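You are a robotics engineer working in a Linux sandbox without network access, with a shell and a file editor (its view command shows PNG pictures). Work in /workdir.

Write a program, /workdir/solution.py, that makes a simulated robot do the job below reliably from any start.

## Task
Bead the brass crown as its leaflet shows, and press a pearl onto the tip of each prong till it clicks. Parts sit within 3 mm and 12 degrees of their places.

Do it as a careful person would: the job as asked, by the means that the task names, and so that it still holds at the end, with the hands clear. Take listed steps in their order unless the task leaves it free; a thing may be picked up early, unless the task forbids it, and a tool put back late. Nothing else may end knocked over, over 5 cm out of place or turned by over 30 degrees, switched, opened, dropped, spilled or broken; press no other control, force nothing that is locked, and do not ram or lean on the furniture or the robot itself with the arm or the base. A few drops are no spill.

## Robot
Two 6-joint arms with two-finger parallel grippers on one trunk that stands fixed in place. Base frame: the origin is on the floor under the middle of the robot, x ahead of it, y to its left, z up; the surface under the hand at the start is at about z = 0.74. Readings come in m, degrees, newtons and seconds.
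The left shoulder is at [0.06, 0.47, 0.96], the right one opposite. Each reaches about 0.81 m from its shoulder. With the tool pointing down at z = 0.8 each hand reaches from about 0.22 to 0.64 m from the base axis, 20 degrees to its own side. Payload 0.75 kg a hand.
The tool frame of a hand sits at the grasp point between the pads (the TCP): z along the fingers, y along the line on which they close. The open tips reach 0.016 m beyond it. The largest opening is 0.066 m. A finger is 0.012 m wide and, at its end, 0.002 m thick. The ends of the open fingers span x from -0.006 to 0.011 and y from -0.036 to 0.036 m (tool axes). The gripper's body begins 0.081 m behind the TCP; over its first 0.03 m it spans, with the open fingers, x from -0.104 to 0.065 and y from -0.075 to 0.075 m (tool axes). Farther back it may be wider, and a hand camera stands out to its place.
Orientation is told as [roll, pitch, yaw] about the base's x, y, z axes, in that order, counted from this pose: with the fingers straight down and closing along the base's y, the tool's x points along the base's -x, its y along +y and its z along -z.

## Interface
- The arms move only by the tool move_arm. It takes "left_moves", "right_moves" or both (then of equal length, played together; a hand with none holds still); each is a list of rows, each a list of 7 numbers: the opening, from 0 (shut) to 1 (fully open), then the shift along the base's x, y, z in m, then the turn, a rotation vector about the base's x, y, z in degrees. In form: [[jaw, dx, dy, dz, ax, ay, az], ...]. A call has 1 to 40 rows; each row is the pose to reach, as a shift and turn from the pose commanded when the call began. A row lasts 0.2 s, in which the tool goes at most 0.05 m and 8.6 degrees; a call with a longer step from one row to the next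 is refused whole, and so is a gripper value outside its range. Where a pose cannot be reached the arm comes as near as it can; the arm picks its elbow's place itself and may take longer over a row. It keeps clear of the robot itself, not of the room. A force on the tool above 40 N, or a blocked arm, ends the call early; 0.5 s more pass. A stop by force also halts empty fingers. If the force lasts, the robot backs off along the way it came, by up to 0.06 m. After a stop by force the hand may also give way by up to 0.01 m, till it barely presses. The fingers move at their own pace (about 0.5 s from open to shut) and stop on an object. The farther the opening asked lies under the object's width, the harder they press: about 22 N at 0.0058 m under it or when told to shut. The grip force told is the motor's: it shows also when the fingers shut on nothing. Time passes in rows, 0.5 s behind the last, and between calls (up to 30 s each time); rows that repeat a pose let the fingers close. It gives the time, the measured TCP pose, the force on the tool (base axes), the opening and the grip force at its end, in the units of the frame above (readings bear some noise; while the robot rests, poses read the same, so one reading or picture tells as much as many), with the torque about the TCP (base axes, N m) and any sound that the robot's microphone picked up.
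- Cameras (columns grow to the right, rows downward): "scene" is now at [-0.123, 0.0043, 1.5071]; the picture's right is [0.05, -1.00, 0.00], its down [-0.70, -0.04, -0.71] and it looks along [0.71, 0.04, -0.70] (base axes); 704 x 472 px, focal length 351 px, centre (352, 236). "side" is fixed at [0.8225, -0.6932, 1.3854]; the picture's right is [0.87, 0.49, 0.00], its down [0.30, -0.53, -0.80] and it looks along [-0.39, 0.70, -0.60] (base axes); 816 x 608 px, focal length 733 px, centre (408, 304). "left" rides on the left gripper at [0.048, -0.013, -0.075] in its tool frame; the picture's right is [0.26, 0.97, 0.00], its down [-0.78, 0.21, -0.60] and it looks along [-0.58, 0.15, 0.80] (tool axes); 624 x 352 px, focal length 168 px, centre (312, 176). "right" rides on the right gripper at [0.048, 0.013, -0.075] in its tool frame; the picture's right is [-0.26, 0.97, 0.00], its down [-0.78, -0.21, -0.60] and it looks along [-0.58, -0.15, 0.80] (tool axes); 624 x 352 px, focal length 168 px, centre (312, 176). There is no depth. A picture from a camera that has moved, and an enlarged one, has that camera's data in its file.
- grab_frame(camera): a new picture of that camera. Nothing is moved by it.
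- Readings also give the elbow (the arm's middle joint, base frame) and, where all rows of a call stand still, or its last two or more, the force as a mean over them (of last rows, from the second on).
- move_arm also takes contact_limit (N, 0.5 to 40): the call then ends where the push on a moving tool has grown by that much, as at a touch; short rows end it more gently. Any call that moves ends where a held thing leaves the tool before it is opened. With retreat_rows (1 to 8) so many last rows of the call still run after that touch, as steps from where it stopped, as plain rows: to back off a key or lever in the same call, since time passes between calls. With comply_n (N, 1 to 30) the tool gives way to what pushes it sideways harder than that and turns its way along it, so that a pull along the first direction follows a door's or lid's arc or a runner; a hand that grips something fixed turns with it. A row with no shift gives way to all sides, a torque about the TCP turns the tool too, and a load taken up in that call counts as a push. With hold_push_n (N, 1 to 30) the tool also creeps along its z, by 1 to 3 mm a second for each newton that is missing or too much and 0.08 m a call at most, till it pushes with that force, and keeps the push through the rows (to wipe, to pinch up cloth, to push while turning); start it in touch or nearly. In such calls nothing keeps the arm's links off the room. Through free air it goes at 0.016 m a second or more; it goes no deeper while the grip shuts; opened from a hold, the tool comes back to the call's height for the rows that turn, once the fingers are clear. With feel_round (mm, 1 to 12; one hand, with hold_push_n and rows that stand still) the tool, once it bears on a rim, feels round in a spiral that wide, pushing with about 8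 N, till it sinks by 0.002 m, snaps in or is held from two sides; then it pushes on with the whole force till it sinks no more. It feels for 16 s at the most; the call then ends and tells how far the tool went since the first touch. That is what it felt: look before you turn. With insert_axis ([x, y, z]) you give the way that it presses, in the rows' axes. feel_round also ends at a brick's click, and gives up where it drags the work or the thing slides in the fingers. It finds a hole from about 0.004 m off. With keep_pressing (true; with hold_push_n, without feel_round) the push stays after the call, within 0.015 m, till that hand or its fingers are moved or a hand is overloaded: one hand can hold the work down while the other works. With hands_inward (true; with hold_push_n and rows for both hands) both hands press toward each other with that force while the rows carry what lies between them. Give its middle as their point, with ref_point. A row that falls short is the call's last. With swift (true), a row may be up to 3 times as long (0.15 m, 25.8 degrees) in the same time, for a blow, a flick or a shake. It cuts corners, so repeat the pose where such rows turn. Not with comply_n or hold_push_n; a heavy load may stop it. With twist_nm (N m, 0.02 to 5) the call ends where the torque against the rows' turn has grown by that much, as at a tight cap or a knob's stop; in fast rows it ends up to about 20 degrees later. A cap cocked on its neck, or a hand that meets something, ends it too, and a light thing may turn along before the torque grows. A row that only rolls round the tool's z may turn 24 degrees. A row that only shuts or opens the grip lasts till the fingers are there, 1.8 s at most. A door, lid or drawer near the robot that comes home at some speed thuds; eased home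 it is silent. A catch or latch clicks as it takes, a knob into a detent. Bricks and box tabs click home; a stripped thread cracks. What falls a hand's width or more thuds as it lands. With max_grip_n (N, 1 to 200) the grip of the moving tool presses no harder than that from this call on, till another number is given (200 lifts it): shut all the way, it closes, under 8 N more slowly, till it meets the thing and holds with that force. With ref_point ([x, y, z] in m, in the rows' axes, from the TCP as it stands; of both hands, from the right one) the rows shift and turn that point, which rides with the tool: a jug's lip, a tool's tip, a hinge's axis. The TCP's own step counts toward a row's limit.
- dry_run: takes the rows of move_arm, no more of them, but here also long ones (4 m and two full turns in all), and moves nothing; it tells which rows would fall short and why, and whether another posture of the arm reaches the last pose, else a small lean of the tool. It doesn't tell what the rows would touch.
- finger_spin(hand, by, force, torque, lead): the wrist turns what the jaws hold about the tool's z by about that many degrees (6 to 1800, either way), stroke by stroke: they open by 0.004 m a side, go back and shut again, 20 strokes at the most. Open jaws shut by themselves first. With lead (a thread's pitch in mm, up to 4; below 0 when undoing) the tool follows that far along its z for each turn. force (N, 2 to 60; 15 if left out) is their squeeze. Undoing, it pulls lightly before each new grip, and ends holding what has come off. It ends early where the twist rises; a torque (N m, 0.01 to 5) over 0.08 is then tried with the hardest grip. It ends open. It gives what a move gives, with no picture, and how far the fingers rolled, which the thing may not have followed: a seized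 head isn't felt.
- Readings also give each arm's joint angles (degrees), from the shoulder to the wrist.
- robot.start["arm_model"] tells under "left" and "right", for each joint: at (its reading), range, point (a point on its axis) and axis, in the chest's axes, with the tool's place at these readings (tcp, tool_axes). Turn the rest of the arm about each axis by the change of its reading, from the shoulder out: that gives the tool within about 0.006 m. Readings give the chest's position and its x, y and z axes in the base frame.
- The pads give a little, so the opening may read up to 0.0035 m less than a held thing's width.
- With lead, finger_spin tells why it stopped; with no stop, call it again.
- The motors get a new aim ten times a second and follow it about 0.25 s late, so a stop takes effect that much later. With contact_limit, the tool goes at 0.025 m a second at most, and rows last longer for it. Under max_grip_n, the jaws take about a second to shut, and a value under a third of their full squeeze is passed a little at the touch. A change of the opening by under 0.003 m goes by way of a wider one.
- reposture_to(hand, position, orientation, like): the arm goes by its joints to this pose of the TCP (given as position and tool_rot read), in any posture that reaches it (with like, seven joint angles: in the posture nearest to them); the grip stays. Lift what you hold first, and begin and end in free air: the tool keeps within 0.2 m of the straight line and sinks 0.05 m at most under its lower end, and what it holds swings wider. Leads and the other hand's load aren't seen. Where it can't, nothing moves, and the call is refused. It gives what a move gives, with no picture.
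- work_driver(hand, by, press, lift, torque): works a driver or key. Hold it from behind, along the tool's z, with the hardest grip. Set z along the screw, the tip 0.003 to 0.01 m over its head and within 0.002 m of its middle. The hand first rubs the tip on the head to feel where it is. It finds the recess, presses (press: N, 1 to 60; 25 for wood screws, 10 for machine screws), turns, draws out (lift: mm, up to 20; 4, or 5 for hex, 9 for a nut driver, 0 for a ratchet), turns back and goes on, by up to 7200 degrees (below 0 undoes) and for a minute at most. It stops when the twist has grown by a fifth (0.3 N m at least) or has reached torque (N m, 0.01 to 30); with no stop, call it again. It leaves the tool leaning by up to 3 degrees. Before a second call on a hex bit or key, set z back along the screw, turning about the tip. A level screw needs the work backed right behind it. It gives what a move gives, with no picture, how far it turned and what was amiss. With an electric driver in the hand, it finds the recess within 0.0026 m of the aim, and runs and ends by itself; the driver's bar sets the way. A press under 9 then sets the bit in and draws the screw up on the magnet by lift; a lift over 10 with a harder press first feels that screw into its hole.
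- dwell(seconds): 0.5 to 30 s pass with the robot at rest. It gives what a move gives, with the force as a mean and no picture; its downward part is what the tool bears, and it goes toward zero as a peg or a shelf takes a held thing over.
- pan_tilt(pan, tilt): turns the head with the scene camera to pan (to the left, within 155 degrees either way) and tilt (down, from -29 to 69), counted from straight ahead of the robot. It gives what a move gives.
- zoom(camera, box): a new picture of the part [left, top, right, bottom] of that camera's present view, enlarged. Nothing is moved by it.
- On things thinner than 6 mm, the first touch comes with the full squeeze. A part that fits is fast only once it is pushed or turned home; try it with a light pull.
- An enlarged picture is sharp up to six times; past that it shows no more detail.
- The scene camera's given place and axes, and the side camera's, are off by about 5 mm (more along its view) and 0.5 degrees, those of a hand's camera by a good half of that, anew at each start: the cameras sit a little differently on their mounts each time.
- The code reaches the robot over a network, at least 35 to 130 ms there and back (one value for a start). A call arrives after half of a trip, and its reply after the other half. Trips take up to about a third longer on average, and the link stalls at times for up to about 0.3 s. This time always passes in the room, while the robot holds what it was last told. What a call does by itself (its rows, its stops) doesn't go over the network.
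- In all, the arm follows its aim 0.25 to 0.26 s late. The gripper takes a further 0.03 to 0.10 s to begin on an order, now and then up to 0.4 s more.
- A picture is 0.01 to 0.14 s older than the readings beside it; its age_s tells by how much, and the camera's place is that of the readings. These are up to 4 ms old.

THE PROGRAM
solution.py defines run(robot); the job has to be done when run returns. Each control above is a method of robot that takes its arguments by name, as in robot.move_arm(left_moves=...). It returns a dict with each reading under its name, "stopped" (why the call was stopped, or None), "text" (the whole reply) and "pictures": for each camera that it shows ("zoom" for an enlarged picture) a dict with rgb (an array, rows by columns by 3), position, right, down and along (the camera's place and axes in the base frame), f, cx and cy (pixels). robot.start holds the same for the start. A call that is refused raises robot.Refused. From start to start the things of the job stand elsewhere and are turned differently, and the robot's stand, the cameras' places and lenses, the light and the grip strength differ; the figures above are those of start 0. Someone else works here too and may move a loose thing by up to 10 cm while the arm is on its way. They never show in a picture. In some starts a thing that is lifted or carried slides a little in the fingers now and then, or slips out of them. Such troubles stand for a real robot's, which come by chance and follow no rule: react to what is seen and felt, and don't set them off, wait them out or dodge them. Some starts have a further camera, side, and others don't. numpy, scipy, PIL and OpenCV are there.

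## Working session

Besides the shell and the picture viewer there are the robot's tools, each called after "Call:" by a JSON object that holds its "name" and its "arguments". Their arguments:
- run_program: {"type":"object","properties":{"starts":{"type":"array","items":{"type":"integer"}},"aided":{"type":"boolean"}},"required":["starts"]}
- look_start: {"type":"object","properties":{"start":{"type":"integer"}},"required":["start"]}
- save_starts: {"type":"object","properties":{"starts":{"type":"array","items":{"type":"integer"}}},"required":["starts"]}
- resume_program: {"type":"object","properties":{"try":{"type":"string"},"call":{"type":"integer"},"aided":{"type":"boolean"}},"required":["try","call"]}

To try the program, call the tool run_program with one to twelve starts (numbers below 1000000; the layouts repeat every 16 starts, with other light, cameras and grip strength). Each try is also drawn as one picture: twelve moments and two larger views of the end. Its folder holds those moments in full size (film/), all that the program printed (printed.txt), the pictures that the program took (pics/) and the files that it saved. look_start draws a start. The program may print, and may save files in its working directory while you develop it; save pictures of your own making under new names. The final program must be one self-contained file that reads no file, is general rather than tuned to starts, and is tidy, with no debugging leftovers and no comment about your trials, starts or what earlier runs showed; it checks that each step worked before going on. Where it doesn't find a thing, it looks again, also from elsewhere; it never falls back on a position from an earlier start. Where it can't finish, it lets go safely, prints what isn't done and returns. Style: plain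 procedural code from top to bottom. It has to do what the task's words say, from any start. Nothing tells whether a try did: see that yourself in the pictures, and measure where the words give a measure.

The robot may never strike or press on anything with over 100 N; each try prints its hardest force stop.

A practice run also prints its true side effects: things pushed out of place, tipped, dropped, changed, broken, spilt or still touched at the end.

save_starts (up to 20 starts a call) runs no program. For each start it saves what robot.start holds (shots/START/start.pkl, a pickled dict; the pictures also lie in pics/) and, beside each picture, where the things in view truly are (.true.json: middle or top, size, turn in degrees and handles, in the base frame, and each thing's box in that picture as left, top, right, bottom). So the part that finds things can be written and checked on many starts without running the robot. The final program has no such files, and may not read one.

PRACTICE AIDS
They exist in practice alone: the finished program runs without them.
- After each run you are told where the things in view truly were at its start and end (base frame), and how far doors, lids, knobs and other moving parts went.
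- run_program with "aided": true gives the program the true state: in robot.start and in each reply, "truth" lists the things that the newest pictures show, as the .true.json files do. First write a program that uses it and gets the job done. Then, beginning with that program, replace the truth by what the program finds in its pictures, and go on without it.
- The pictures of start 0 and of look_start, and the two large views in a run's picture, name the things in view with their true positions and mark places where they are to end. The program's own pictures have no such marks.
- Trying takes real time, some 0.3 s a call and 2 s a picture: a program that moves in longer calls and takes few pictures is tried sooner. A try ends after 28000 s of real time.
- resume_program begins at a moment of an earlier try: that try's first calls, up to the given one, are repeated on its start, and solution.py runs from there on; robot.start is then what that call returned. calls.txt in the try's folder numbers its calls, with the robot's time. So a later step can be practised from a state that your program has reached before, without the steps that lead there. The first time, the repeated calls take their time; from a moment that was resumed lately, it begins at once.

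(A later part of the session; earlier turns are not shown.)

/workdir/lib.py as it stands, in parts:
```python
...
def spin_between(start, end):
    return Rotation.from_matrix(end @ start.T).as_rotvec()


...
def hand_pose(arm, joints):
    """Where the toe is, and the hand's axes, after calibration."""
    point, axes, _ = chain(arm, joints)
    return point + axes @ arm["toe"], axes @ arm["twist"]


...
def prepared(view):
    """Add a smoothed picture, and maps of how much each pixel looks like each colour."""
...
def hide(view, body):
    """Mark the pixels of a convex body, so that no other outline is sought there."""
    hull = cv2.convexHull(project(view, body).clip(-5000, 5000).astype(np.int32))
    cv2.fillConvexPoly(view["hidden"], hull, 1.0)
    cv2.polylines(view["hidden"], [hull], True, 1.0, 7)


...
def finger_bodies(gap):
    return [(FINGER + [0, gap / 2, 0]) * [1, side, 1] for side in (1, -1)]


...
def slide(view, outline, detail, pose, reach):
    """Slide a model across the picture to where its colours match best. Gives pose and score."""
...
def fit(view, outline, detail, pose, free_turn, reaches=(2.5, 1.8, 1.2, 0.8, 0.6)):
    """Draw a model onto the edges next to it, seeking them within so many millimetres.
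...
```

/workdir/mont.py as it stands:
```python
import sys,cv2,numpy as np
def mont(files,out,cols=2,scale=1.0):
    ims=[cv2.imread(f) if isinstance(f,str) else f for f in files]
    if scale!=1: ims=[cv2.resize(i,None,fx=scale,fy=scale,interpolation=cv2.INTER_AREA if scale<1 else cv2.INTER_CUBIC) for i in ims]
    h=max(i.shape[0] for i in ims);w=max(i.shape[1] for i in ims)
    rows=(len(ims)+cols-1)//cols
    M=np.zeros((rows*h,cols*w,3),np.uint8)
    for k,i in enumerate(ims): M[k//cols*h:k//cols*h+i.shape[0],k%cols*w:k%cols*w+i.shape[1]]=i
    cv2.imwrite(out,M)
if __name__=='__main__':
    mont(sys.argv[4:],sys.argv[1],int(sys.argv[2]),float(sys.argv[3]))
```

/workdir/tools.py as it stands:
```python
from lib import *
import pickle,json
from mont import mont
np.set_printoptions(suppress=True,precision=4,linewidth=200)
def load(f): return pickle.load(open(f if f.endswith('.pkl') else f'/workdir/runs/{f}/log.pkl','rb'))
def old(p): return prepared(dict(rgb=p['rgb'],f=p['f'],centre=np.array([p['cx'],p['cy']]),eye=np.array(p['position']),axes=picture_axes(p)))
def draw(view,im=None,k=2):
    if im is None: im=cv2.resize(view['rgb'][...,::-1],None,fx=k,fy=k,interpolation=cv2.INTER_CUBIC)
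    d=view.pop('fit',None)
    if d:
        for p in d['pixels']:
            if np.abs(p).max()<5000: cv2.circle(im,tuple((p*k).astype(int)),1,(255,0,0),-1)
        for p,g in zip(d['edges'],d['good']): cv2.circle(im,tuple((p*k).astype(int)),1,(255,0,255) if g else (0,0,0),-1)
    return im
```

Call:
{"name": "run_program", "arguments": {"starts": [1,2,3,4,5,6,7,8], "aided": true}}

```text
start 1: the program ran to its end; ended at 74 s after 38 calls; force stops 0; side effects: none; picture: runs/009_start1/film.png
truly, at the start (base frame, m): blue crown bead middle [0.443, 0.0, 0.747], turned -33.0 degrees; green crown bead middle [0.461, 0.233, 0.747], turned -12.0 degrees; red crown bead middle [0.349, -0.014, 0.749], turned 34.0 degrees; green crown bead middle [0.625, 0.233, 0.753], turned 29.0 degrees; red crown bead middle [0.711, 0.217, 0.749], turned -167.0 degrees; yellow crown bead middle [0.405, -0.043, 0.745], turned -97.0 degrees; red crown bead middle [0.351, 0.092, 0.749], turned -162.0 degrees; green crown bead middle [0.489, 0.352, 0.747], turned 40.0 degrees; blue crown bead middle [0.363, 0.281, 0.747], turned 117.0 degrees; pearl middle [0.451, -0.342, 0.747], turned -137.0 degrees; pearl middle [0.404, -0.259, 0.747], turned 87.0 degrees; pearl middle [0.445, -0.045, 0.747], turned 18.0 degrees; pearl middle [0.515, -0.229, 0.753], turned 89.0 degrees; pearl middle [0.645, -0.41, 0.747], turned 67.0 degrees; pearl middle [0.348, -0.225, 0.747], turned -60.0 degrees; pearl middle [0.547, -0.361, 0.753], turned 21.0 degrees
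truly, at the end (base frame, m): blue crown bead middle [0.443, 0.0, 0.747], turned -33.0 degrees; green crown bead middle [0.461, 0.233, 0.747], turned -12.0 degrees; red crown bead middle [0.349, -0.014, 0.749], turned 34.0 degrees; green crown bead middle [0.625, 0.233, 0.753], turned 29.0 degrees; red crown bead middle [0.711, 0.217, 0.749], turned -167.0 degrees; yellow crown bead middle [0.405, -0.043, 0.745], turned -97.0 degrees; red crown bead middle [0.351, 0.092, 0.749], turned -162.0 degrees; green crown bead middle [0.489, 0.352, 0.747], turned 40.0 degrees; blue crown bead middle [0.363, 0.281, 0.747], turned 117.0 degrees; pearl middle [0.451, -0.342, 0.747], turned -137.0 degrees; pearl middle [0.404, -0.259, 0.747], turned 87.0 degrees; pearl middle [0.445, -0.045, 0.747], turned 18.0 degrees; pearl middle [0.515, -0.229, 0.753], turned 89.0 degrees; pearl middle [0.645, -0.41, 0.747], turned 67.0 degrees; pearl middle [0.348, -0.225, 0.747], turned -60.0 degrees; pearl middle [0.547, -0.361, 0.753], turned 21.0 degrees
fingers left 56 124 [0.0012 0.0015 0.0022]
fingers right 111 122 [-0.0012  0.0006  0.0028]
wrist drift [ 51.0449  35.1956 103.9193  -0.7918   2.9038   0.8071] [ 50.9666  34.8868 103.7232   1.8049   2.7369  -1.6752]
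wall 169 cpu 7

start 2: the program ran to its end; ended at 95 s after 46 calls; force stops 0; side effects: none; picture: runs/009_start2/film.png
truly, at the start (base frame, m): blue crown bead middle [0.539, 0.266, 0.753], turned -148.0 degrees; green crown bead middle [0.519, 0.163, 0.747], turned -169.0 degrees; red crown bead middle [0.594, 0.435, 0.749], turned 157.0 degrees; green crown bead middle [0.623, 0.223, 0.754], turned -151.0 degrees; red crown bead middle [0.696, 0.369, 0.749], turned 105.0 degrees; yellow crown bead middle [0.538, 0.328, 0.751], turned -159.0 degrees; red crown bead middle [0.643, 0.429, 0.749], turned 33.0 degrees; green crown bead middle [0.438, 0.118, 0.747], turned 63.0 degrees; blue crown bead middle [0.386, 0.256, 0.747], turned -18.0 degrees; pearl middle [0.423, -0.166, 0.747], turned 80.0 degrees; pearl middle [0.514, -0.069, 0.747], turned -124.0 degrees; pearl middle [0.401, 0.01, 0.747], turned -123.0 degrees; pearl middle [0.365, -0.106, 0.747], turned -79.0 degrees; pearl middle [0.403, -0.28, 0.747], turned -26.0 degrees; pearl middle [0.545, -0.141, 0.753], turned -112.0 degrees; pearl middle [0.543, -0.23, 0.753], turned 58.0 degrees
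truly, at the end (base frame, m): blue crown bead middle [0.539, 0.266, 0.753], turned -148.0 degrees; green crown bead middle [0.519, 0.163, 0.747], turned -169.0 degrees; red crown bead middle [0.594, 0.435, 0.749], turned 157.0 degrees; green crown bead middle [0.623, 0.223, 0.754], turned -151.0 degrees; red crown bead middle [0.696, 0.369, 0.749], turned 105.0 degrees; yellow crown bead middle [0.538, 0.328, 0.751], turned -159.0 degrees; red crown bead middle [0.643, 0.429, 0.749], turned 33.0 degrees; green crown bead middle [0.438, 0.118, 0.747], turned 63.0 degrees; blue crown bead middle [0.386, 0.256, 0.747], turned -18.0 degrees; pearl middle [0.423, -0.166, 0.747], turned 80.0 degrees; pearl middle [0.514, -0.069, 0.747], turned -124.0 degrees; pearl middle [0.401, 0.01, 0.747], turned -123.0 degrees; pearl middle [0.365, -0.106, 0.747], turned -79.0 degrees; pearl middle [0.403, -0.28, 0.747], turned -26.0 degrees; pearl middle [0.545, -0.141, 0.753], turned -112.0 degrees; pearl middle [0.543, -0.23, 0.753], turned 58.0 degrees
fingers left 104 126 [0.0038 0.0004 0.0031]
wrist drift [ 16.8813  28.1865 115.5257   0.1004  -1.8124   0.1998] [ 16.7847  28.0255 115.4491   2.9406  -2.0571  -2.6606]
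fingers right 101 123 [ 0.0069 -0.0019 -0.0018]
wall 182 cpu 7

start 3: the program ran to its end; ended at 93 s after 43 calls; force stops 0; side effects: none; picture: runs/009_start3/film.png
truly, at the start (base frame, m): blue crown bead middle [0.647, 0.241, 0.753], turned -137.0 degrees; green crown bead middle [0.445, 0.145, 0.747], turned -137.0 degrees; red crown bead middle [0.567, 0.411, 0.749], turned -164.0 degrees; green crown bead middle [0.432, 0.316, 0.747], turned 108.0 degrees; red crown bead middle [0.471, 0.437, 0.749], turned 74.0 degrees; yellow crown bead middle [0.646, 0.456, 0.745], turned 101.0 degrees; red crown bead middle [0.345, 0.327, 0.749], turned 165.0 degrees; green crown bead middle [0.461, 0.377, 0.747], turned -175.0 degrees; blue crown bead middle [0.43, 0.2, 0.747], turned 0.0 degrees; pearl middle [0.669, -0.227, 0.747], turned 143.0 degrees; pearl middle [0.394, 0.027, 0.747], turned -150.0 degrees; pearl middle [0.611, -0.353, 0.747], turned 118.0 degrees; pearl middle [0.504, -0.111, 0.753], turned 88.0 degrees; pearl middle [0.41, -0.228, 0.747], turned -169.0 degrees; pearl middle [0.414, -0.316, 0.747], turned 5.0 degrees; pearl middle [0.626, -0.146, 0.753], turned 2.0 degrees
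truly, at the end (base frame, m): blue crown bead middle [0.647, 0.241, 0.753], turned -137.0 degrees; green crown bead middle [0.445, 0.145, 0.747], turned -137.0 degrees; red crown bead middle [0.567, 0.411, 0.749], turned -164.0 degrees; green crown bead middle [0.432, 0.316, 0.747], turned 108.0 degrees; red crown bead middle [0.471, 0.437, 0.749], turned 74.0 degrees; yellow crown bead middle [0.646, 0.456, 0.745], turned 101.0 degrees; red crown bead middle [0.345, 0.327, 0.749], turned 165.0 degrees; green crown bead middle [0.461, 0.377, 0.747], turned -175.0 degrees; blue crown bead middle [0.43, 0.2, 0.747], turned 0.0 degrees; pearl middle [0.669, -0.227, 0.747], turned 143.0 degrees; pearl middle [0.394, 0.027, 0.747], turned -150.0 degrees; pearl middle [0.611, -0.353, 0.747], turned 118.0 degrees; pearl middle [0.504, -0.111, 0.753], turned 88.0 degrees; pearl middle [0.41, -0.228, 0.747], turned -169.0 degrees; pearl middle [0.414, -0.316, 0.747], turned 5.0 degrees; pearl middle [0.626, -0.146, 0.753], turned 2.0 degrees
fingers left 117 120 [-0.0021  0.0009  0.0026]
wrist drift [ 1.4822 39.9602 93.9698  1.414   7.2834 -3.0873] [ 1.5046 38.8386 93.5801 -1.1903  7.168  -0.4768]
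wrist drift [ 53.1508  35.7169 102.3725   0.3231   3.7774  -3.879 ] [ 53.1521  34.7234 102.0039  -2.3164   3.8522  -1.2916]
fingers right 106 125 [0.0022 0.001  0.0013]
wall 190 cpu 8

start 4: the program ran to its end; ended at 92 s after 44 calls; force stops 0; side effects: none; picture: runs/009_start4/film.png
truly, at the start (base frame, m): blue crown bead middle [0.499, 0.174, 0.747], turned 69.0 degrees; green crown bead middle [0.425, 0.329, 0.747], turned 102.0 degrees; red crown bead middle [0.623, 0.293, 0.755], turned 107.0 degrees; green crown bead middle [0.614, 0.168, 0.747], turned -81.0 degrees; red crown bead middle [0.441, 0.268, 0.749], turned 154.0 degrees; yellow crown bead middle [0.474, 0.487, 0.745], turned 117.0 degrees; red crown bead middle [0.691, 0.363, 0.749], turned 142.0 degrees; green crown bead middle [0.396, 0.227, 0.747], turned -44.0 degrees; blue crown bead middle [0.617, 0.473, 0.747], turned 114.0 degrees; pearl middle [0.461, -0.084, 0.747], turned 122.0 degrees; pearl middle [0.435, -0.235, 0.747], turned 52.0 degrees; pearl middle [0.568, -0.25, 0.753], turned 124.0 degrees; pearl middle [0.409, -0.34, 0.747], turned 1.0 degrees; pearl middle [0.366, -0.268, 0.747], turned -128.0 degrees; pearl middle [0.506, -0.147, 0.753], turned 17.0 degrees; pearl middle [0.374, 0.024, 0.747], turned 27.0 degrees
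truly, at the end (base frame, m): blue crown bead middle [0.499, 0.174, 0.747], turned 69.0 degrees; green crown bead middle [0.425, 0.329, 0.747], turned 102.0 degrees; red crown bead middle [0.623, 0.293, 0.755], turned 107.0 degrees; green crown bead middle [0.614, 0.168, 0.747], turned -81.0 degrees; red crown bead middle [0.441, 0.268, 0.749], turned 154.0 degrees; yellow crown bead middle [0.474, 0.487, 0.745], turned 117.0 degrees; red crown bead middle [0.691, 0.363, 0.749], turned 142.0 degrees; green crown bead middle [0.396, 0.227, 0.747], turned -44.0 degrees; blue crown bead middle [0.617, 0.473, 0.747], turned 114.0 degrees; pearl middle [0.461, -0.084, 0.747], turned 122.0 degrees; pearl middle [0.435, -0.235, 0.747], turned 52.0 degrees; pearl middle [0.568, -0.25, 0.753], turned 124.0 degrees; pearl middle [0.409, -0.34, 0.747], turned 1.0 degrees; pearl middle [0.366, -0.268, 0.747], turned -128.0 degrees; pearl middle [0.506, -0.147, 0.753], turned 17.0 degrees; pearl middle [0.374, 0.024, 0.747], turned 27.0 degrees
fingers left 111 125 [ 0.0028 -0.0019  0.0014]
wrist drift [ 54.6638  35.1031 103.6378   0.4266   3.2003  -2.5731] [ 54.7067  33.1832 103.2546  -2.135    3.0215  -0.09  ]
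fingers right 103 125 [ 0.0035 -0.0008  0.0005]
wall 180 cpu 8

start 5: the program ran to its end; ended at 81 s after 37 calls; force stops 0; side effects: none; picture: runs/009_start5/film.png
truly, at the start (base frame, m): blue crown bead middle [0.432, 0.099, 0.747], turned 105.0 degrees; green crown bead middle [0.449, -0.008, 0.747], turned 128.0 degrees; red crown bead middle [0.339, 0.136, 0.749], turned -117.0 degrees; green crown bead middle [0.547, 0.389, 0.747], turned 155.0 degrees; red crown bead middle [0.526, 0.256, 0.756], turned 54.0 degrees; yellow crown bead middle [0.446, -0.067, 0.745], turned -53.0 degrees; red crown bead middle [0.599, 0.338, 0.749], turned 74.0 degrees; green crown bead middle [0.439, 0.146, 0.747], turned -96.0 degrees; blue crown bead middle [0.477, 0.357, 0.747], turned -35.0 degrees; pearl middle [0.451, -0.427, 0.747], turned -97.0 degrees; pearl middle [0.525, -0.439, 0.747], turned 62.0 degrees; pearl middle [0.565, -0.431, 0.747], turned 44.0 degrees; pearl middle [0.408, -0.133, 0.747], turned 129.0 degrees; pearl middle [0.349, -0.256, 0.747], turned 147.0 degrees; pearl middle [0.44, -0.186, 0.747], turned -72.0 degrees; pearl middle [0.659, -0.171, 0.747], turned -122.0 degrees
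truly, at the end (base frame, m): blue crown bead middle [0.432, 0.099, 0.747], turned 105.0 degrees; green crown bead middle [0.449, -0.008, 0.747], turned 128.0 degrees; red crown bead middle [0.339, 0.136, 0.749], turned -117.0 degrees; green crown bead middle [0.547, 0.389, 0.747], turned 155.0 degrees; red crown bead middle [0.526, 0.256, 0.756], turned 54.0 degrees; yellow crown bead middle [0.446, -0.067, 0.745], turned -53.0 degrees; red crown bead middle [0.599, 0.338, 0.749], turned 74.0 degrees; green crown bead middle [0.439, 0.146, 0.747], turned -96.0 degrees; blue crown bead middle [0.477, 0.357, 0.747], turned -35.0 degrees; pearl middle [0.451, -0.427, 0.747], turned -97.0 degrees; pearl middle [0.525, -0.439, 0.747], turned 62.0 degrees; pearl middle [0.565, -0.431, 0.747], turned 44.0 degrees; pearl middle [0.408, -0.133, 0.747], turned 129.0 degrees; pearl middle [0.349, -0.256, 0.747], turned 147.0 degrees; pearl middle [0.44, -0.186, 0.747], turned -72.0 degrees; pearl middle [0.659, -0.171, 0.747], turned -122.0 degrees
fingers left 94 127 [-0.0041 -0.0025  0.0018]
fingers right 106 122 [ 0.0014  0.0005 -0.0001]
wall 164 cpu 8

start 6: the program ran to its end; ended at 81 s after 36 calls; force stops 0; side effects: none; picture: runs/009_start6/film.png
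truly, at the start (base frame, m): blue crown bead middle [0.632, 0.227, 0.753], turned -58.0 degrees; green crown bead middle [0.388, 0.1, 0.747], turned 159.0 degrees; red crown bead middle [0.533, 0.227, 0.755], turned -101.0 degrees; green crown bead middle [0.461, 0.121, 0.747], turned 29.0 degrees; red crown bead middle [0.65, 0.097, 0.755], turned 40.0 degrees; yellow crown bead middle [0.414, 0.186, 0.745], turned -31.0 degrees; red crown bead middle [0.533, 0.123, 0.755], turned -166.0 degrees; green crown bead middle [0.401, -0.076, 0.747], turned 176.0 degrees; blue crown bead middle [0.54, 0.365, 0.747], turned 151.0 degrees; pearl middle [0.682, -0.265, 0.747], turned -44.0 degrees; pearl middle [0.429, -0.442, 0.747], turned -37.0 degrees; pearl middle [0.628, -0.314, 0.753], turned -64.0 degrees; pearl middle [0.507, -0.243, 0.753], turned 87.0 degrees; pearl middle [0.406, -0.005, 0.747], turned 63.0 degrees; pearl middle [0.4, -0.336, 0.747], turned 162.0 degrees; pearl middle [0.438, -0.367, 0.747], turned 159.0 degrees
truly, at the end (base frame, m): blue crown bead middle [0.632, 0.227, 0.753], turned -58.0 degrees; green crown bead middle [0.388, 0.1, 0.747], turned 159.0 degrees; red crown bead middle [0.533, 0.227, 0.755], turned -101.0 degrees; green crown bead middle [0.461, 0.121, 0.747], turned 29.0 degrees; red crown bead middle [0.65, 0.097, 0.755], turned 40.0 degrees; yellow crown bead middle [0.414, 0.186, 0.745], turned -31.0 degrees; red crown bead middle [0.533, 0.123, 0.755], turned -166.0 degrees; green crown bead middle [0.401, -0.076, 0.747], turned 176.0 degrees; blue crown bead middle [0.54, 0.365, 0.747], turned 151.0 degrees; pearl middle [0.682, -0.265, 0.747], turned -44.0 degrees; pearl middle [0.429, -0.442, 0.747], turned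 -37.0 degrees; pearl middle [0.628, -0.314, 0.753], turned -64.0 degrees; pearl middle [0.507, -0.243, 0.753], turned 87.0 degrees; pearl middle [0.406, -0.005, 0.747], turned 63.0 degrees; pearl middle [0.4, -0.336, 0.747], turned 162.0 degrees; pearl middle [0.438, -0.367, 0.747], turned 159.0 degrees
fingers left 83 124 [-0.0022 -0.0035  0.0046]
fingers right 111 122 [-0.0022  0.0005  0.0034]
wall 178 cpu 7

start 7: the program ran to its end; ended at 105 s after 50 calls; force stops 0; side effects: none; picture: runs/009_start7/film.png
truly, at the start (base frame, m): blue crown bead middle [0.526, 0.347, 0.747], turned 178.0 degrees; green crown bead middle [0.632, 0.069, 0.747], turned 128.0 degrees; red crown bead middle [0.625, 0.12, 0.755], turned -40.0 degrees; green crown bead middle [0.36, 0.122, 0.747], turned 147.0 degrees; red crown bead middle [0.531, 0.071, 0.749], turned -161.0 degrees; yellow crown bead middle [0.431, 0.192, 0.745], turned -35.0 degrees; red crown bead middle [0.631, 0.18, 0.755], turned -44.0 degrees; green crown bead middle [0.446, 0.118, 0.747], turned -44.0 degrees; blue crown bead middle [0.678, 0.286, 0.747], turned -77.0 degrees; pearl middle [0.616, -0.363, 0.753], turned 69.0 degrees; pearl middle [0.419, 0.06, 0.747], turned 61.0 degrees; pearl middle [0.508, -0.279, 0.753], turned -116.0 degrees; pearl middle [0.421, -0.028, 0.747], turned -127.0 degrees; pearl middle [0.409, -0.246, 0.747], turned 49.0 degrees; pearl middle [0.529, -0.448, 0.747], turned -97.0 degrees; pearl middle [0.445, -0.104, 0.747], turned 64.0 degrees
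truly, at the end (base frame, m): blue crown bead middle [0.526, 0.347, 0.747], turned 178.0 degrees; green crown bead middle [0.632, 0.069, 0.747], turned 128.0 degrees; red crown bead middle [0.625, 0.12, 0.755], turned -40.0 degrees; green crown bead middle [0.36, 0.122, 0.747], turned 147.0 degrees; red crown bead middle [0.531, 0.071, 0.749], turned -161.0 degrees; yellow crown bead middle [0.431, 0.192, 0.745], turned -35.0 degrees; red crown bead middle [0.631, 0.18, 0.755], turned -44.0 degrees; green crown bead middle [0.446, 0.118, 0.747], turned -44.0 degrees; blue crown bead middle [0.678, 0.286, 0.747], turned -77.0 degrees; pearl middle [0.616, -0.363, 0.753], turned 69.0 degrees; pearl middle [0.419, 0.06, 0.747], turned 61.0 degrees; pearl middle [0.508, -0.279, 0.753], turned -116.0 degrees; pearl middle [0.421, -0.028, 0.747], turned -127.0 degrees; pearl middle [0.409, -0.246, 0.747], turned 49.0 degrees; pearl middle [0.529, -0.448, 0.747], turned -97.0 degrees; pearl middle [0.445, -0.104, 0.747], turned 64.0 degrees
fingers left 75 122 [ 0.0012  0.0006 -0.0003]
fingers right 109 124 [ 0.0021 -0.0018  0.0023]
wrist drift [11.17   36.8676 98.4449 -5.0816  6.6671  5.5203] [11.1579 36.4028 98.3676 -2.2662  6.5239  2.5463]
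wall 209 cpu 7

start 8: the program ran to its end; ended at 93 s after 46 calls; force stops 0; side effects: none; picture: runs/009_start8/film.png
truly, at the start (base frame, m): blue crown bead middle [0.664, 0.264, 0.747], turned 135.0 degrees; green crown bead middle [0.362, 0.22, 0.747], turned 166.0 degrees; red crown bead middle [0.521, 0.297, 0.755], turned 75.0 degrees; green crown bead middle [0.439, 0.162, 0.747], turned -133.0 degrees; red crown bead middle [0.633, 0.119, 0.749], turned 39.0 degrees; yellow crown bead middle [0.467, 0.267, 0.745], turned -75.0 degrees; red crown bead middle [0.562, 0.229, 0.755], turned 61.0 degrees; green crown bead middle [0.617, 0.379, 0.747], turned -129.0 degrees; blue crown bead middle [0.572, 0.384, 0.747], turned 163.0 degrees; pearl middle [0.477, -0.12, 0.747], turned -17.0 degrees; pearl middle [0.437, 0.027, 0.747], turned -40.0 degrees; pearl middle [0.61, -0.189, 0.753], turned -177.0 degrees; pearl middle [0.434, -0.102, 0.747], turned -56.0 degrees; pearl middle [0.386, -0.029, 0.747], turned 170.0 degrees; pearl middle [0.498, -0.342, 0.753], turned -62.0 degrees; pearl middle [0.616, -0.131, 0.747], turned -144.0 degrees
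truly, at the end (base frame, m): blue crown bead middle [0.664, 0.264, 0.747], turned 135.0 degrees; green crown bead middle [0.362, 0.22, 0.747], turned 166.0 degrees; red crown bead middle [0.521, 0.297, 0.755], turned 75.0 degrees; green crown bead middle [0.439, 0.162, 0.747], turned -133.0 degrees; red crown bead middle [0.633, 0.119, 0.749], turned 39.0 degrees; yellow crown bead middle [0.467, 0.267, 0.745], turned -75.0 degrees; red crown bead middle [0.562, 0.229, 0.755], turned 61.0 degrees; green crown bead middle [0.617, 0.379, 0.747], turned -129.0 degrees; blue crown bead middle [0.572, 0.384, 0.747], turned 163.0 degrees; pearl middle [0.477, -0.12, 0.747], turned -17.0 degrees; pearl middle [0.437, 0.027, 0.747], turned -40.0 degrees; pearl middle [0.61, -0.189, 0.753], turned -177.0 degrees; pearl middle [0.352, -0.104, 0.747], turned -55.0 degrees; pearl middle [0.386, -0.029, 0.747], turned 170.0 degrees; pearl middle [0.498, -0.342, 0.753], turned -62.0 degrees; pearl middle [0.616, -0.131, 0.747], turned -144.0 degrees
fingers left 68 123 [-0.0003 -0.0007  0.0027]
fingers right 112 122 [-0.0034 -0.0024  0.0062]
wall 186 cpu 8
```

Call:
{"name": "run_program", "arguments": {"starts": [9,10,11,12,13,14,15], "aided": true}}

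```text
start 9: the program ran to its end; ended at 71 s after 34 calls; force stops 0; side effects: none; picture: runs/010_start9/film.png
truly, at the start (base frame, m): blue crown bead middle [0.442, 0.151, 0.747], turned -79.0 degrees; green crown bead middle [0.393, 0.227, 0.747], turned 106.0 degrees; red crown bead middle [0.545, 0.221, 0.755], turned -111.0 degrees; green crown bead middle [0.468, 0.278, 0.747], turned -58.0 degrees; red crown bead middle [0.407, 0.289, 0.749], turned 99.0 degrees; yellow crown bead middle [0.668, 0.249, 0.745], turned 99.0 degrees; red crown bead middle [0.563, 0.398, 0.749], turned -73.0 degrees; green crown bead middle [0.52, 0.389, 0.747], turned 28.0 degrees; blue crown bead middle [0.604, 0.172, 0.753], turned 102.0 degrees; pearl middle [0.413, -0.26, 0.747], turned -106.0 degrees; pearl middle [0.642, -0.328, 0.753], turned -137.0 degrees; pearl middle [0.427, 0.006, 0.747], turned 132.0 degrees; pearl middle [0.519, -0.244, 0.753], turned 149.0 degrees; pearl middle [0.666, -0.271, 0.747], turned 7.0 degrees; pearl middle [0.436, -0.149, 0.747], turned 169.0 degrees; pearl middle [0.634, -0.283, 0.753], turned -103.0 degrees
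truly, at the end (base frame, m): blue crown bead middle [0.442, 0.151, 0.747], turned -79.0 degrees; green crown bead middle [0.393, 0.227, 0.747], turned 106.0 degrees; red crown bead middle [0.545, 0.221, 0.755], turned -111.0 degrees; green crown bead middle [0.468, 0.278, 0.747], turned -58.0 degrees; red crown bead middle [0.407, 0.289, 0.749], turned 99.0 degrees; yellow crown bead middle [0.668, 0.249, 0.745], turned 99.0 degrees; red crown bead middle [0.563, 0.398, 0.749], turned -73.0 degrees; green crown bead middle [0.52, 0.389, 0.747], turned 28.0 degrees; blue crown bead middle [0.604, 0.172, 0.753], turned 102.0 degrees; pearl middle [0.413, -0.26, 0.747], turned -106.0 degrees; pearl middle [0.642, -0.328, 0.753], turned -137.0 degrees; pearl middle [0.427, 0.006, 0.747], turned 132.0 degrees; pearl middle [0.519, -0.244, 0.753], turned 149.0 degrees; pearl middle [0.666, -0.271, 0.747], turned 7.0 degrees; pearl middle [0.436, -0.149, 0.747], turned 169.0 degrees; pearl middle [0.634, -0.283, 0.753], turned -103.0 degrees
fingers left 74 124 [0.004  0.0047 0.0016]
fingers right 103 125 [ 0.002  -0.0021  0.0016]
wall 149 cpu 8

start 10: the program ran to its end; ended at 105 s after 50 calls; force stops 0; side effects: none; picture: runs/010_start10/film.png
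truly, at the start (base frame, m): blue crown bead middle [0.701, 0.291, 0.747], turned 83.0 degrees; green crown bead middle [0.53, 0.299, 0.753], turned 48.0 degrees; red crown bead middle [0.415, 0.012, 0.749], turned -14.0 degrees; green crown bead middle [0.43, 0.387, 0.747], turned 77.0 degrees; red crown bead middle [0.619, 0.272, 0.756], turned -94.0 degrees; yellow crown bead middle [0.568, 0.446, 0.745], turned 104.0 degrees; red crown bead middle [0.635, 0.449, 0.749], turned -78.0 degrees; green crown bead middle [0.41, 0.051, 0.747], turned 117.0 degrees; blue crown bead middle [0.433, 0.263, 0.747], turned -119.0 degrees; pearl middle [0.572, -0.076, 0.747], turned -66.0 degrees; pearl middle [0.352, -0.129, 0.747], turned 24.0 degrees; pearl middle [0.503, -0.376, 0.747], turned -73.0 degrees; pearl middle [0.583, -0.346, 0.747], turned -137.0 degrees; pearl middle [0.614, -0.211, 0.753], turned -114.0 degrees; pearl middle [0.452, -0.285, 0.747], turned -67.0 degrees; pearl middle [0.525, -0.259, 0.753], turned 11.0 degrees
truly, at the end (base frame, m): blue crown bead middle [0.701, 0.291, 0.747], turned 83.0 degrees; green crown bead middle [0.53, 0.299, 0.753], turned 48.0 degrees; red crown bead middle [0.415, 0.012, 0.749], turned -14.0 degrees; green crown bead middle [0.43, 0.387, 0.747], turned 77.0 degrees; red crown bead middle [0.619, 0.272, 0.756], turned -94.0 degrees; yellow crown bead middle [0.568, 0.446, 0.745], turned 104.0 degrees; red crown bead middle [0.635, 0.449, 0.749], turned -78.0 degrees; green crown bead middle [0.41, 0.051, 0.747], turned 117.0 degrees; blue crown bead middle [0.433, 0.263, 0.747], turned -119.0 degrees; pearl middle [0.572, -0.076, 0.747], turned -66.0 degrees; pearl middle [0.352, -0.129, 0.747], turned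 24.0 degrees; pearl middle [0.503, -0.376, 0.747], turned -73.0 degrees; pearl middle [0.583, -0.346, 0.747], turned -137.0 degrees; pearl middle [0.614, -0.211, 0.753], turned -114.0 degrees; pearl middle [0.452, -0.285, 0.747], turned -67.0 degrees; pearl middle [0.525, -0.259, 0.753], turned 11.0 degrees
fingers left 99 124 [ 0.0049  0.0019 -0.0019]
fingers right 101 124 [ 0.0031 -0.0013 -0.0001]
wrist drift [ 49.3958  24.3627 126.5997  -1.7799  -9.214    1.6203] [ 49.7874  24.3809 126.614    0.8262  -9.5107  -0.3677]
wall 185 cpu 8

start 11: the program ran to its end; ended at 91 s after 41 calls; force stops 0; side effects: none; picture: runs/010_start11/film.png
truly, at the start (base frame, m): blue crown bead middle [0.505, 0.251, 0.753], turned 165.0 degrees; green crown bead middle [0.543, 0.143, 0.753], turned 104.0 degrees; red crown bead middle [0.642, 0.323, 0.749], turned -122.0 degrees; green crown bead middle [0.709, 0.22, 0.747], turned 26.0 degrees; red crown bead middle [0.507, 0.178, 0.755], turned -85.0 degrees; yellow crown bead middle [0.53, 0.08, 0.745], turned 28.0 degrees; red crown bead middle [0.452, 0.113, 0.749], turned -41.0 degrees; green crown bead middle [0.579, 0.164, 0.753], turned 126.0 degrees; blue crown bead middle [0.558, 0.355, 0.747], turned -89.0 degrees; pearl middle [0.456, 0.073, 0.747], turned 4.0 degrees; pearl middle [0.582, -0.207, 0.753], turned -47.0 degrees; pearl middle [0.364, -0.285, 0.747], turned 86.0 degrees; pearl middle [0.518, -0.332, 0.753], turned -119.0 degrees; pearl middle [0.663, -0.268, 0.747], turned 67.0 degrees; pearl middle [0.401, -0.097, 0.747], turned -70.0 degrees; pearl middle [0.406, -0.25, 0.747], turned -83.0 degrees
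truly, at the end (base frame, m): blue crown bead middle [0.505, 0.251, 0.753], turned 165.0 degrees; green crown bead middle [0.543, 0.143, 0.753], turned 104.0 degrees; red crown bead middle [0.642, 0.323, 0.749], turned -122.0 degrees; green crown bead middle [0.709, 0.22, 0.747], turned 26.0 degrees; red crown bead middle [0.507, 0.178, 0.755], turned -85.0 degrees; yellow crown bead middle [0.53, 0.08, 0.745], turned 28.0 degrees; red crown bead middle [0.452, 0.113, 0.749], turned -41.0 degrees; green crown bead middle [0.579, 0.164, 0.753], turned 126.0 degrees; blue crown bead middle [0.558, 0.355, 0.747], turned -89.0 degrees; pearl middle [0.456, 0.073, 0.747], turned 4.0 degrees; pearl middle [0.582, -0.207, 0.753], turned -47.0 degrees; pearl middle [0.364, -0.285, 0.747], turned 86.0 degrees; pearl middle [0.518, -0.332, 0.753], turned -119.0 degrees; pearl middle [0.663, -0.268, 0.747], turned 67.0 degrees; pearl middle [0.401, -0.097, 0.747], turned -70.0 degrees; pearl middle [0.406, -0.25, 0.747], turned -83.0 degrees
fingers left 81 121 [-0.0014  0.0019  0.0024]
fingers right 107 121 [ 0.0013 -0.0012 -0.0022]
wall 198 cpu 9

start 12: the program ran to its end; ended at 97 s after 45 calls; force stops 0; side effects: none; picture: runs/010_start12/film.png
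truly, at the start (base frame, m): blue crown bead middle [0.623, 0.349, 0.747], turned -92.0 degrees; green crown bead middle [0.686, 0.271, 0.747], turned 170.0 degrees; red crown bead middle [0.518, 0.274, 0.755], turned -63.0 degrees; green crown bead middle [0.421, 0.092, 0.747], turned -33.0 degrees; red crown bead middle [0.428, 0.018, 0.749], turned 119.0 degrees; yellow crown bead middle [0.36, 0.281, 0.745], turned -55.0 degrees; red crown bead middle [0.411, -0.089, 0.749], turned 101.0 degrees; green crown bead middle [0.483, 0.229, 0.747], turned 153.0 degrees; blue crown bead middle [0.572, 0.371, 0.747], turned 28.0 degrees; pearl middle [0.431, -0.224, 0.747], turned -136.0 degrees; pearl middle [0.578, -0.458, 0.747], turned -175.0 degrees; pearl middle [0.689, -0.288, 0.747], turned -176.0 degrees; pearl middle [0.514, -0.326, 0.753], turned 56.0 degrees; pearl middle [0.406, -0.023, 0.747], turned 103.0 degrees; pearl middle [0.621, -0.363, 0.753], turned -73.0 degrees; pearl middle [0.438, -0.266, 0.747], turned -38.0 degrees
truly, at the end (base frame, m): blue crown bead middle [0.623, 0.349, 0.747], turned -92.0 degrees; green crown bead middle [0.686, 0.271, 0.747], turned 170.0 degrees; red crown bead middle [0.518, 0.274, 0.755], turned -63.0 degrees; green crown bead middle [0.421, 0.092, 0.747], turned -33.0 degrees; red crown bead middle [0.428, 0.018, 0.749], turned 119.0 degrees; yellow crown bead middle [0.36, 0.281, 0.745], turned -55.0 degrees; red crown bead middle [0.411, -0.089, 0.749], turned 101.0 degrees; green crown bead middle [0.483, 0.229, 0.747], turned 153.0 degrees; blue crown bead middle [0.572, 0.371, 0.747], turned 28.0 degrees; pearl middle [0.431, -0.224, 0.747], turned -136.0 degrees; pearl middle [0.578, -0.458,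 0.747], turned -175.0 degrees; pearl middle [0.689, -0.288, 0.747], turned -176.0 degrees; pearl middle [0.514, -0.326, 0.753], turned 56.0 degrees; pearl middle [0.406, -0.023, 0.747], turned 103.0 degrees; pearl middle [0.621, -0.363, 0.753], turned -73.0 degrees; pearl middle [0.438, -0.266, 0.747], turned -38.0 degrees
fingers left 72 123 [ 0.0041 -0.003   0.0011]
fingers right 113 118 [-0.0023  0.0007  0.001 ]
wall 209 cpu 9

start 13: the program ran to its end; ended at 92 s after 45 calls; force stops 0; side effects: none; picture: runs/010_start13/film.png
truly, at the start (base frame, m): blue crown bead middle [0.613, 0.332, 0.747], turned 60.0 degrees; green crown bead middle [0.655, 0.369, 0.747], turned -18.0 degrees; red crown bead middle [0.423, 0.092, 0.749], turned 166.0 degrees; green crown bead middle [0.575, 0.337, 0.747], turned 130.0 degrees; red crown bead middle [0.517, 0.159, 0.755], turned 157.0 degrees; yellow crown bead middle [0.462, 0.158, 0.745], turned -13.0 degrees; red crown bead middle [0.551, 0.073, 0.749], turned 29.0 degrees; green crown bead middle [0.619, 0.116, 0.753], turned 63.0 degrees; blue crown bead middle [0.412, -0.171, 0.747], turned -79.0 degrees; pearl middle [0.385, -0.311, 0.747], turned 1.0 degrees; pearl middle [0.527, -0.317, 0.753], turned 124.0 degrees; pearl middle [0.327, -0.226, 0.747], turned -135.0 degrees; pearl middle [0.529, -0.242, 0.753], turned 164.0 degrees; pearl middle [0.412, -0.216, 0.747], turned -128.0 degrees; pearl middle [0.58, -0.463, 0.747], turned -10.0 degrees; pearl middle [0.548, -0.183, 0.753], turned 16.0 degrees
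truly, at the end (base frame, m): blue crown bead middle [0.613, 0.332, 0.747], turned 60.0 degrees; green crown bead middle [0.655, 0.369, 0.747], turned -18.0 degrees; red crown bead middle [0.423, 0.092, 0.749], turned 166.0 degrees; green crown bead middle [0.575, 0.337, 0.747], turned 130.0 degrees; red crown bead middle [0.517, 0.159, 0.755], turned 157.0 degrees; yellow crown bead middle [0.462, 0.158, 0.745], turned -13.0 degrees; green crown bead middle [0.619, 0.116, 0.753], turned 63.0 degrees; blue crown bead middle [0.412, -0.171, 0.747], turned -79.0 degrees; pearl middle [0.385, -0.311, 0.747], turned 1.0 degrees; pearl middle [0.527, -0.317, 0.753], turned 124.0 degrees; pearl middle [0.327, -0.226, 0.747], turned -135.0 degrees; pearl middle [0.529, -0.242, 0.753], turned 164.0 degrees; pearl middle [0.412, -0.216, 0.747], turned -128.0 degrees; pearl middle [0.58, -0.463, 0.747], turned -10.0 degrees; pearl middle [0.548, -0.183, 0.753], turned 16.0 degrees; orange crown bead middle [0.573, 0.262, 0.755], turned 90.0 degrees
fingers left 101 121 [ 0.0045 -0.0012 -0.0025]
wrist drift [ 46.0166  33.1837 108.186    9.7209   0.986  -10.0792] [ 46.158   32.9239 108.1379   6.8302   0.3276  -6.6511]
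fingers right 114 121 [0.0004 0.0015 0.0009]
wall 187 cpu 9

start 14: the program ran to its end; ended at 101 s after 53 calls; force stops 0; side effects: none; picture: runs/010_start14/film.png
truly, at the start (base frame, m): blue crown bead middle [0.643, 0.429, 0.747], turned 168.0 degrees; green crown bead middle [0.373, 0.272, 0.747], turned 150.0 degrees; red crown bead middle [0.375, -0.03, 0.749], turned -38.0 degrees; green crown bead middle [0.411, 0.049, 0.747], turned -167.0 degrees; red crown bead middle [0.518, 0.333, 0.755], turned -31.0 degrees; yellow crown bead middle [0.421, 0.319, 0.745], turned -103.0 degrees; red crown bead middle [0.583, 0.444, 0.749], turned 64.0 degrees; green crown bead middle [0.464, 0.188, 0.747], turned -6.0 degrees; blue crown bead middle [0.469, 0.445, 0.747], turned 3.0 degrees; pearl middle [0.379, -0.214, 0.747], turned 104.0 degrees; pearl middle [0.385, -0.154, 0.747], turned 168.0 degrees; pearl middle [0.42, -0.135, 0.747], turned -86.0 degrees; pearl middle [0.593, -0.224, 0.753], turned 161.0 degrees; pearl middle [0.468, -0.113, 0.747], turned 8.0 degrees; pearl middle [0.421, -0.207, 0.747], turned 30.0 degrees; pearl middle [0.6, -0.125, 0.753], turned -52.0 degrees
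truly, at the end (base frame, m): blue crown bead middle [0.643, 0.429, 0.747], turned 168.0 degrees; green crown bead middle [0.373, 0.272, 0.747], turned 150.0 degrees; red crown bead middle [0.375, -0.03, 0.749], turned -38.0 degrees; green crown bead middle [0.411, 0.049, 0.747], turned -167.0 degrees; red crown bead middle [0.518, 0.333, 0.755], turned -31.0 degrees; yellow crown bead middle [0.421, 0.319, 0.745], turned -103.0 degrees; red crown bead middle [0.583, 0.444, 0.749], turned 64.0 degrees; green crown bead middle [0.464, 0.188, 0.747], turned -6.0 degrees; blue crown bead middle [0.469, 0.445, 0.747], turned 3.0 degrees; pearl middle [0.379, -0.214, 0.747], turned 104.0 degrees; pearl middle [0.385, -0.154, 0.747], turned 168.0 degrees; pearl middle [0.42, -0.135, 0.747], turned -86.0 degrees; pearl middle [0.593, -0.224, 0.753], turned 161.0 degrees; pearl middle [0.468, -0.113, 0.747], turned 8.0 degrees; pearl middle [0.421, -0.207, 0.747], turned 30.0 degrees; pearl middle [0.6, -0.125, 0.753], turned -52.0 degrees
fingers left 66 118 [ 0.0051  0.0005 -0.0054]
fingers right 116 118 [-0.0035 -0.0004  0.0011]
wall 185 cpu 8

start 15: the program ran to its end; ended at 83 s after 40 calls; force stops 0; side effects: none; picture: runs/010_start15/film.png
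truly, at the start (base frame, m): blue crown bead middle [0.627, 0.201, 0.753], turned 136.0 degrees; green crown bead middle [0.634, 0.332, 0.753], turned -152.0 degrees; red crown bead middle [0.392, 0.193, 0.749], turned -83.0 degrees; green crown bead middle [0.645, 0.249, 0.753], turned -6.0 degrees; red crown bead middle [0.446, 0.353, 0.749], turned 90.0 degrees; yellow crown bead middle [0.432, 0.189, 0.745], turned -155.0 degrees; red crown bead middle [0.436, 0.252, 0.749], turned 82.0 degrees; green crown bead middle [0.65, 0.378, 0.747], turned -120.0 degrees; blue crown bead middle [0.474, 0.424, 0.747], turned -93.0 degrees; pearl middle [0.462, -0.068, 0.747], turned 49.0 degrees; pearl middle [0.532, -0.074, 0.747], turned 58.0 degrees; pearl middle [0.39, -0.134, 0.747], turned 98.0 degrees; pearl middle [0.508, -0.191, 0.753], turned -21.0 degrees; pearl middle [0.57, -0.114, 0.753], turned 165.0 degrees; pearl middle [0.4, -0.283, 0.747], turned -171.0 degrees; pearl middle [0.461, -0.339, 0.747], turned -87.0 degrees
truly, at the end (base frame, m): blue crown bead middle [0.627, 0.201, 0.753], turned 136.0 degrees; green crown bead middle [0.634, 0.332, 0.753], turned -152.0 degrees; red crown bead middle [0.392, 0.193, 0.749], turned -83.0 degrees; green crown bead middle [0.645, 0.249, 0.753], turned -6.0 degrees; red crown bead middle [0.446, 0.353, 0.749], turned 90.0 degrees; yellow crown bead middle [0.432, 0.189, 0.745], turned -155.0 degrees; red crown bead middle [0.436, 0.252, 0.749], turned 82.0 degrees; green crown bead middle [0.65, 0.378, 0.747], turned -120.0 degrees; blue crown bead middle [0.474, 0.424, 0.747], turned -93.0 degrees; pearl middle [0.462, -0.068, 0.747], turned 49.0 degrees; pearl middle [0.532, -0.074, 0.747], turned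 58.0 degrees; pearl middle [0.39, -0.134, 0.747], turned 98.0 degrees; pearl middle [0.508, -0.191, 0.753], turned -21.0 degrees; pearl middle [0.57, -0.114, 0.753], turned 165.0 degrees; pearl middle [0.4, -0.283, 0.747], turned -171.0 degrees; pearl middle [0.461, -0.339, 0.747], turned -87.0 degrees
fingers left 103 123 [ 0.005  -0.0002 -0.0023]
fingers right 115 124 [ 0.     -0.0013  0.0033]
wrist drift [ 45.8341  26.015  122.9233  -1.6086  -6.9007   1.795 ] [ 45.9031  26.0219 122.6088   1.4462  -7.1255  -1.0034]
wrist drift [ 45.6915  26.0302 122.9101   0.514   -7.3984   2.8141] [ 45.8319  25.2519 122.5995   3.2059  -7.9022   0.409 ]
wall 184 cpu 9
```

```bash
cd /workdir; cat >> tools.py <<'E'
A=['008_start0']+[f'009_start{k}' for k in range(1,9)]+[f'010_start{k}' for k in range(9,16)]
def snaps(L): return [e for e in L if e['tag']=='snap']
E
python3 - <<'E'
from tools import *
ims=[]
for r in A:
    L=load(r);v=snaps(L)[4]['view'];c=[e for e in L if e['tag']=='crown'][0]
    print(r,c['c'],c['pose'][1][2].round(4),np.degrees(spin_between(np.eye(3),c['pose'][0])).round(2))
    ims.append(v['rgb'][130:400,:,::-1].copy())
mont(ims,'pics/m.png',4,.62)
E
```

```text
008_start0 [ 0.5768 -0.0598  0.78  ] 0.7909 [-0.53 -0.09  0.03]
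009_start1 [ 0.5769 -0.0442  0.78  ] 0.7818 [ 0.09 -0.24  0.1 ]
009_start2 [0.5707 0.0422 0.78  ] 0.7844 [-0.21  1.1  -0.29]
009_start3 [0.5694 0.0529 0.78  ] 0.7832 [-0.03 -0.35 -0.01]
009_start4 [0.5752 0.049  0.78  ] 0.7902 [-0.02 -0.06 -0.13]
009_start5 [ 0.5766 -0.038   0.78  ] 0.785 [-0.15 -0.12  0.58]
009_start6 [ 0.5622 -0.0372  0.78  ] 0.7757 [-0.01  0.43  0.14]
009_start7 [ 0.5789 -0.0612  0.78  ] 0.7884 [-0.12 -0.08 -0.41]
009_start8 [ 0.5743 -0.001   0.78  ] 0.7835 [-0.2  -0.32  0.38]
010_start9 [ 0.5641 -0.0014  0.78  ] 0.7755 [0.18 0.22 0.31]
010_start10 [0.5793 0.0459 0.78  ] 0.7858 [-0.14 -0.24  0.16]
010_start11 [ 0.5587 -0.0476  0.78  ] 0.783 [0.16 0.14 0.25]
010_start12 [ 0.5843 -0.0499  0.78  ] 0.7894 [-0.12 -0.22 -0.64]
010_start13 [ 0.5729 -0.058   0.78  ] 0.7786 [-0.22 -0.07 -0.96]
010_start14 [0.5784 0.0506 0.78  ] 0.7891 [-0.01 -0.3   0.27]
010_start15 [0.5587 0.0479 0.78  ] 0.7782 [ 0.06  0.21 -0.15]
```

View /workdir/pics/m.png

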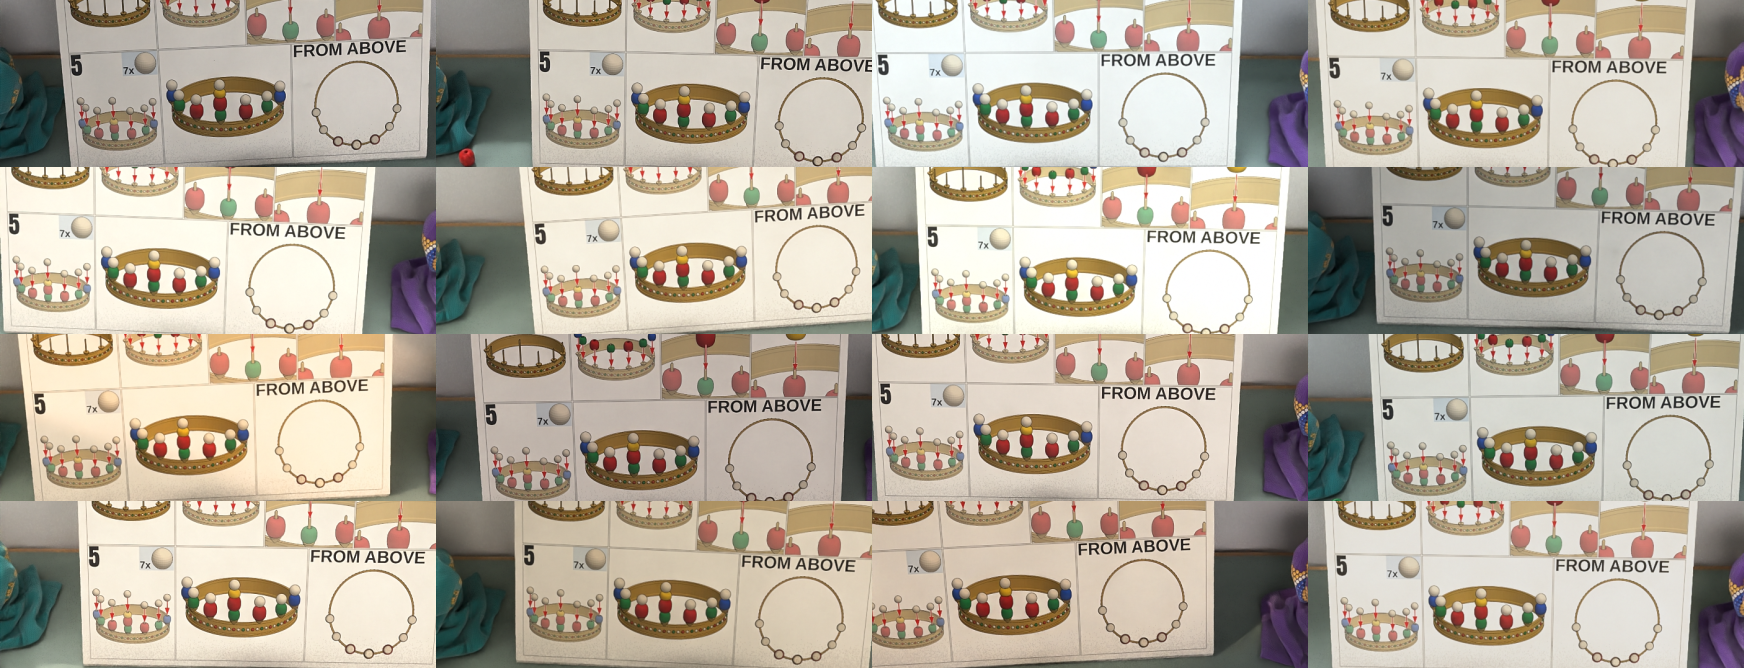

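```bash
cd /workdir; cat > an11.py <<'E'
from tools import *
import lib
S={}
for r in A:
    L=load(r)
    for i,e in enumerate(L):
        if e['tag']=='part':
            s=L[i-1];v=prepared(s['view']);t=e['t'];kind=t['name'].split()[0];p=np.array(t['centre']);p[2]=t['foot_top_z'][0]
            for b in finger_bodies(s['arm']['gap']):
                P,R=hand_pose(s['arm'],s['arm']['now']);hide(v,b@R.T+P)
            pose,sc=slide(v,part_outline,kind,(np.eye(3),p),.02)
            pose,g,n=fit(v,part_outline,kind,pose,2)
            S.setdefault(kind,[]).append([v,pose,r,s['name'],p,g,n,sc])
for k,l in S.items():
    print(k,[(x[5],round(float(x[7]),1)) for x in l])
    mont([draw(x[0],k=1)[40:320,170:460] for x in l][:24],f'pics/k_{k}.png',8,.75)
pickle.dump(S,open('parts.pkl','wb'))
E
python3 an11.py; python3 mont.py pics/m.png 1 1.0 pics/k_pearl.png pics/k_yellow.png
```

```text
blue [(45, 0.8), (40, 0.8), (51, 0.8), (46, 0.8), (54, 0.8), (25, 0.7), (54, 0.6), (34, 0.7)]
green [(37, 0.8), (35, 0.7), (20, 0.7), (32, 0.5), (32, 0.8), (29, 0.7), (34, 0.7), (26, 0.8), (31, 0.7), (18, 0.8), (41, 0.8), (31, 0.7), (32, 0.7), (38, 0.8), (26, 0.7)]
red [(39, 0.8), (33, 0.7), (41, 0.9), (32, 0.8), (31, 0.6), (34, 0.6), (27, 0.8), (33, 0.6), (32, 0.8)]
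yellow [(65, 0.8), (68, 0.6), (62, 0.8), (67, 0.7), (68, 0.9), (69, 0.8), (64, 0.8), (66, 0.8), (69, 0.9), (68, 0.8), (67, 0.6), (69, 0.7), (63, 0.6), (66, 0.6), (61, 0.6)]
pearl [(0, 0.2), (22, 0.2), (0, 0.1), (0, 0.2), (0, 0.1), (9, 0.2), (0, 0.1), (0, 0.2), (0, 0.1), (0, 0.1), (0, 0.2), (0, 0.1), (17, 0.2), (21, 0.2), (18, 0.1), (27, 0.2), (0, 0.1), (21, 0.3), (0, 0.1), (0, 0.2), (0, 0.2), (0, 0.1), (21, 0.2), (0, 0.1), (68, 0.5), (15, 0.1), (15, 0.1), (19, 0.2), (19, 0.1), (12, 0.3), (64, 0.7), (0, 0.1), (17, 0.1), (35, 0.3), (0, 0.1), (0, 0.1), (0, 0.1), (0, 0.2), (0, 0.1)]
```

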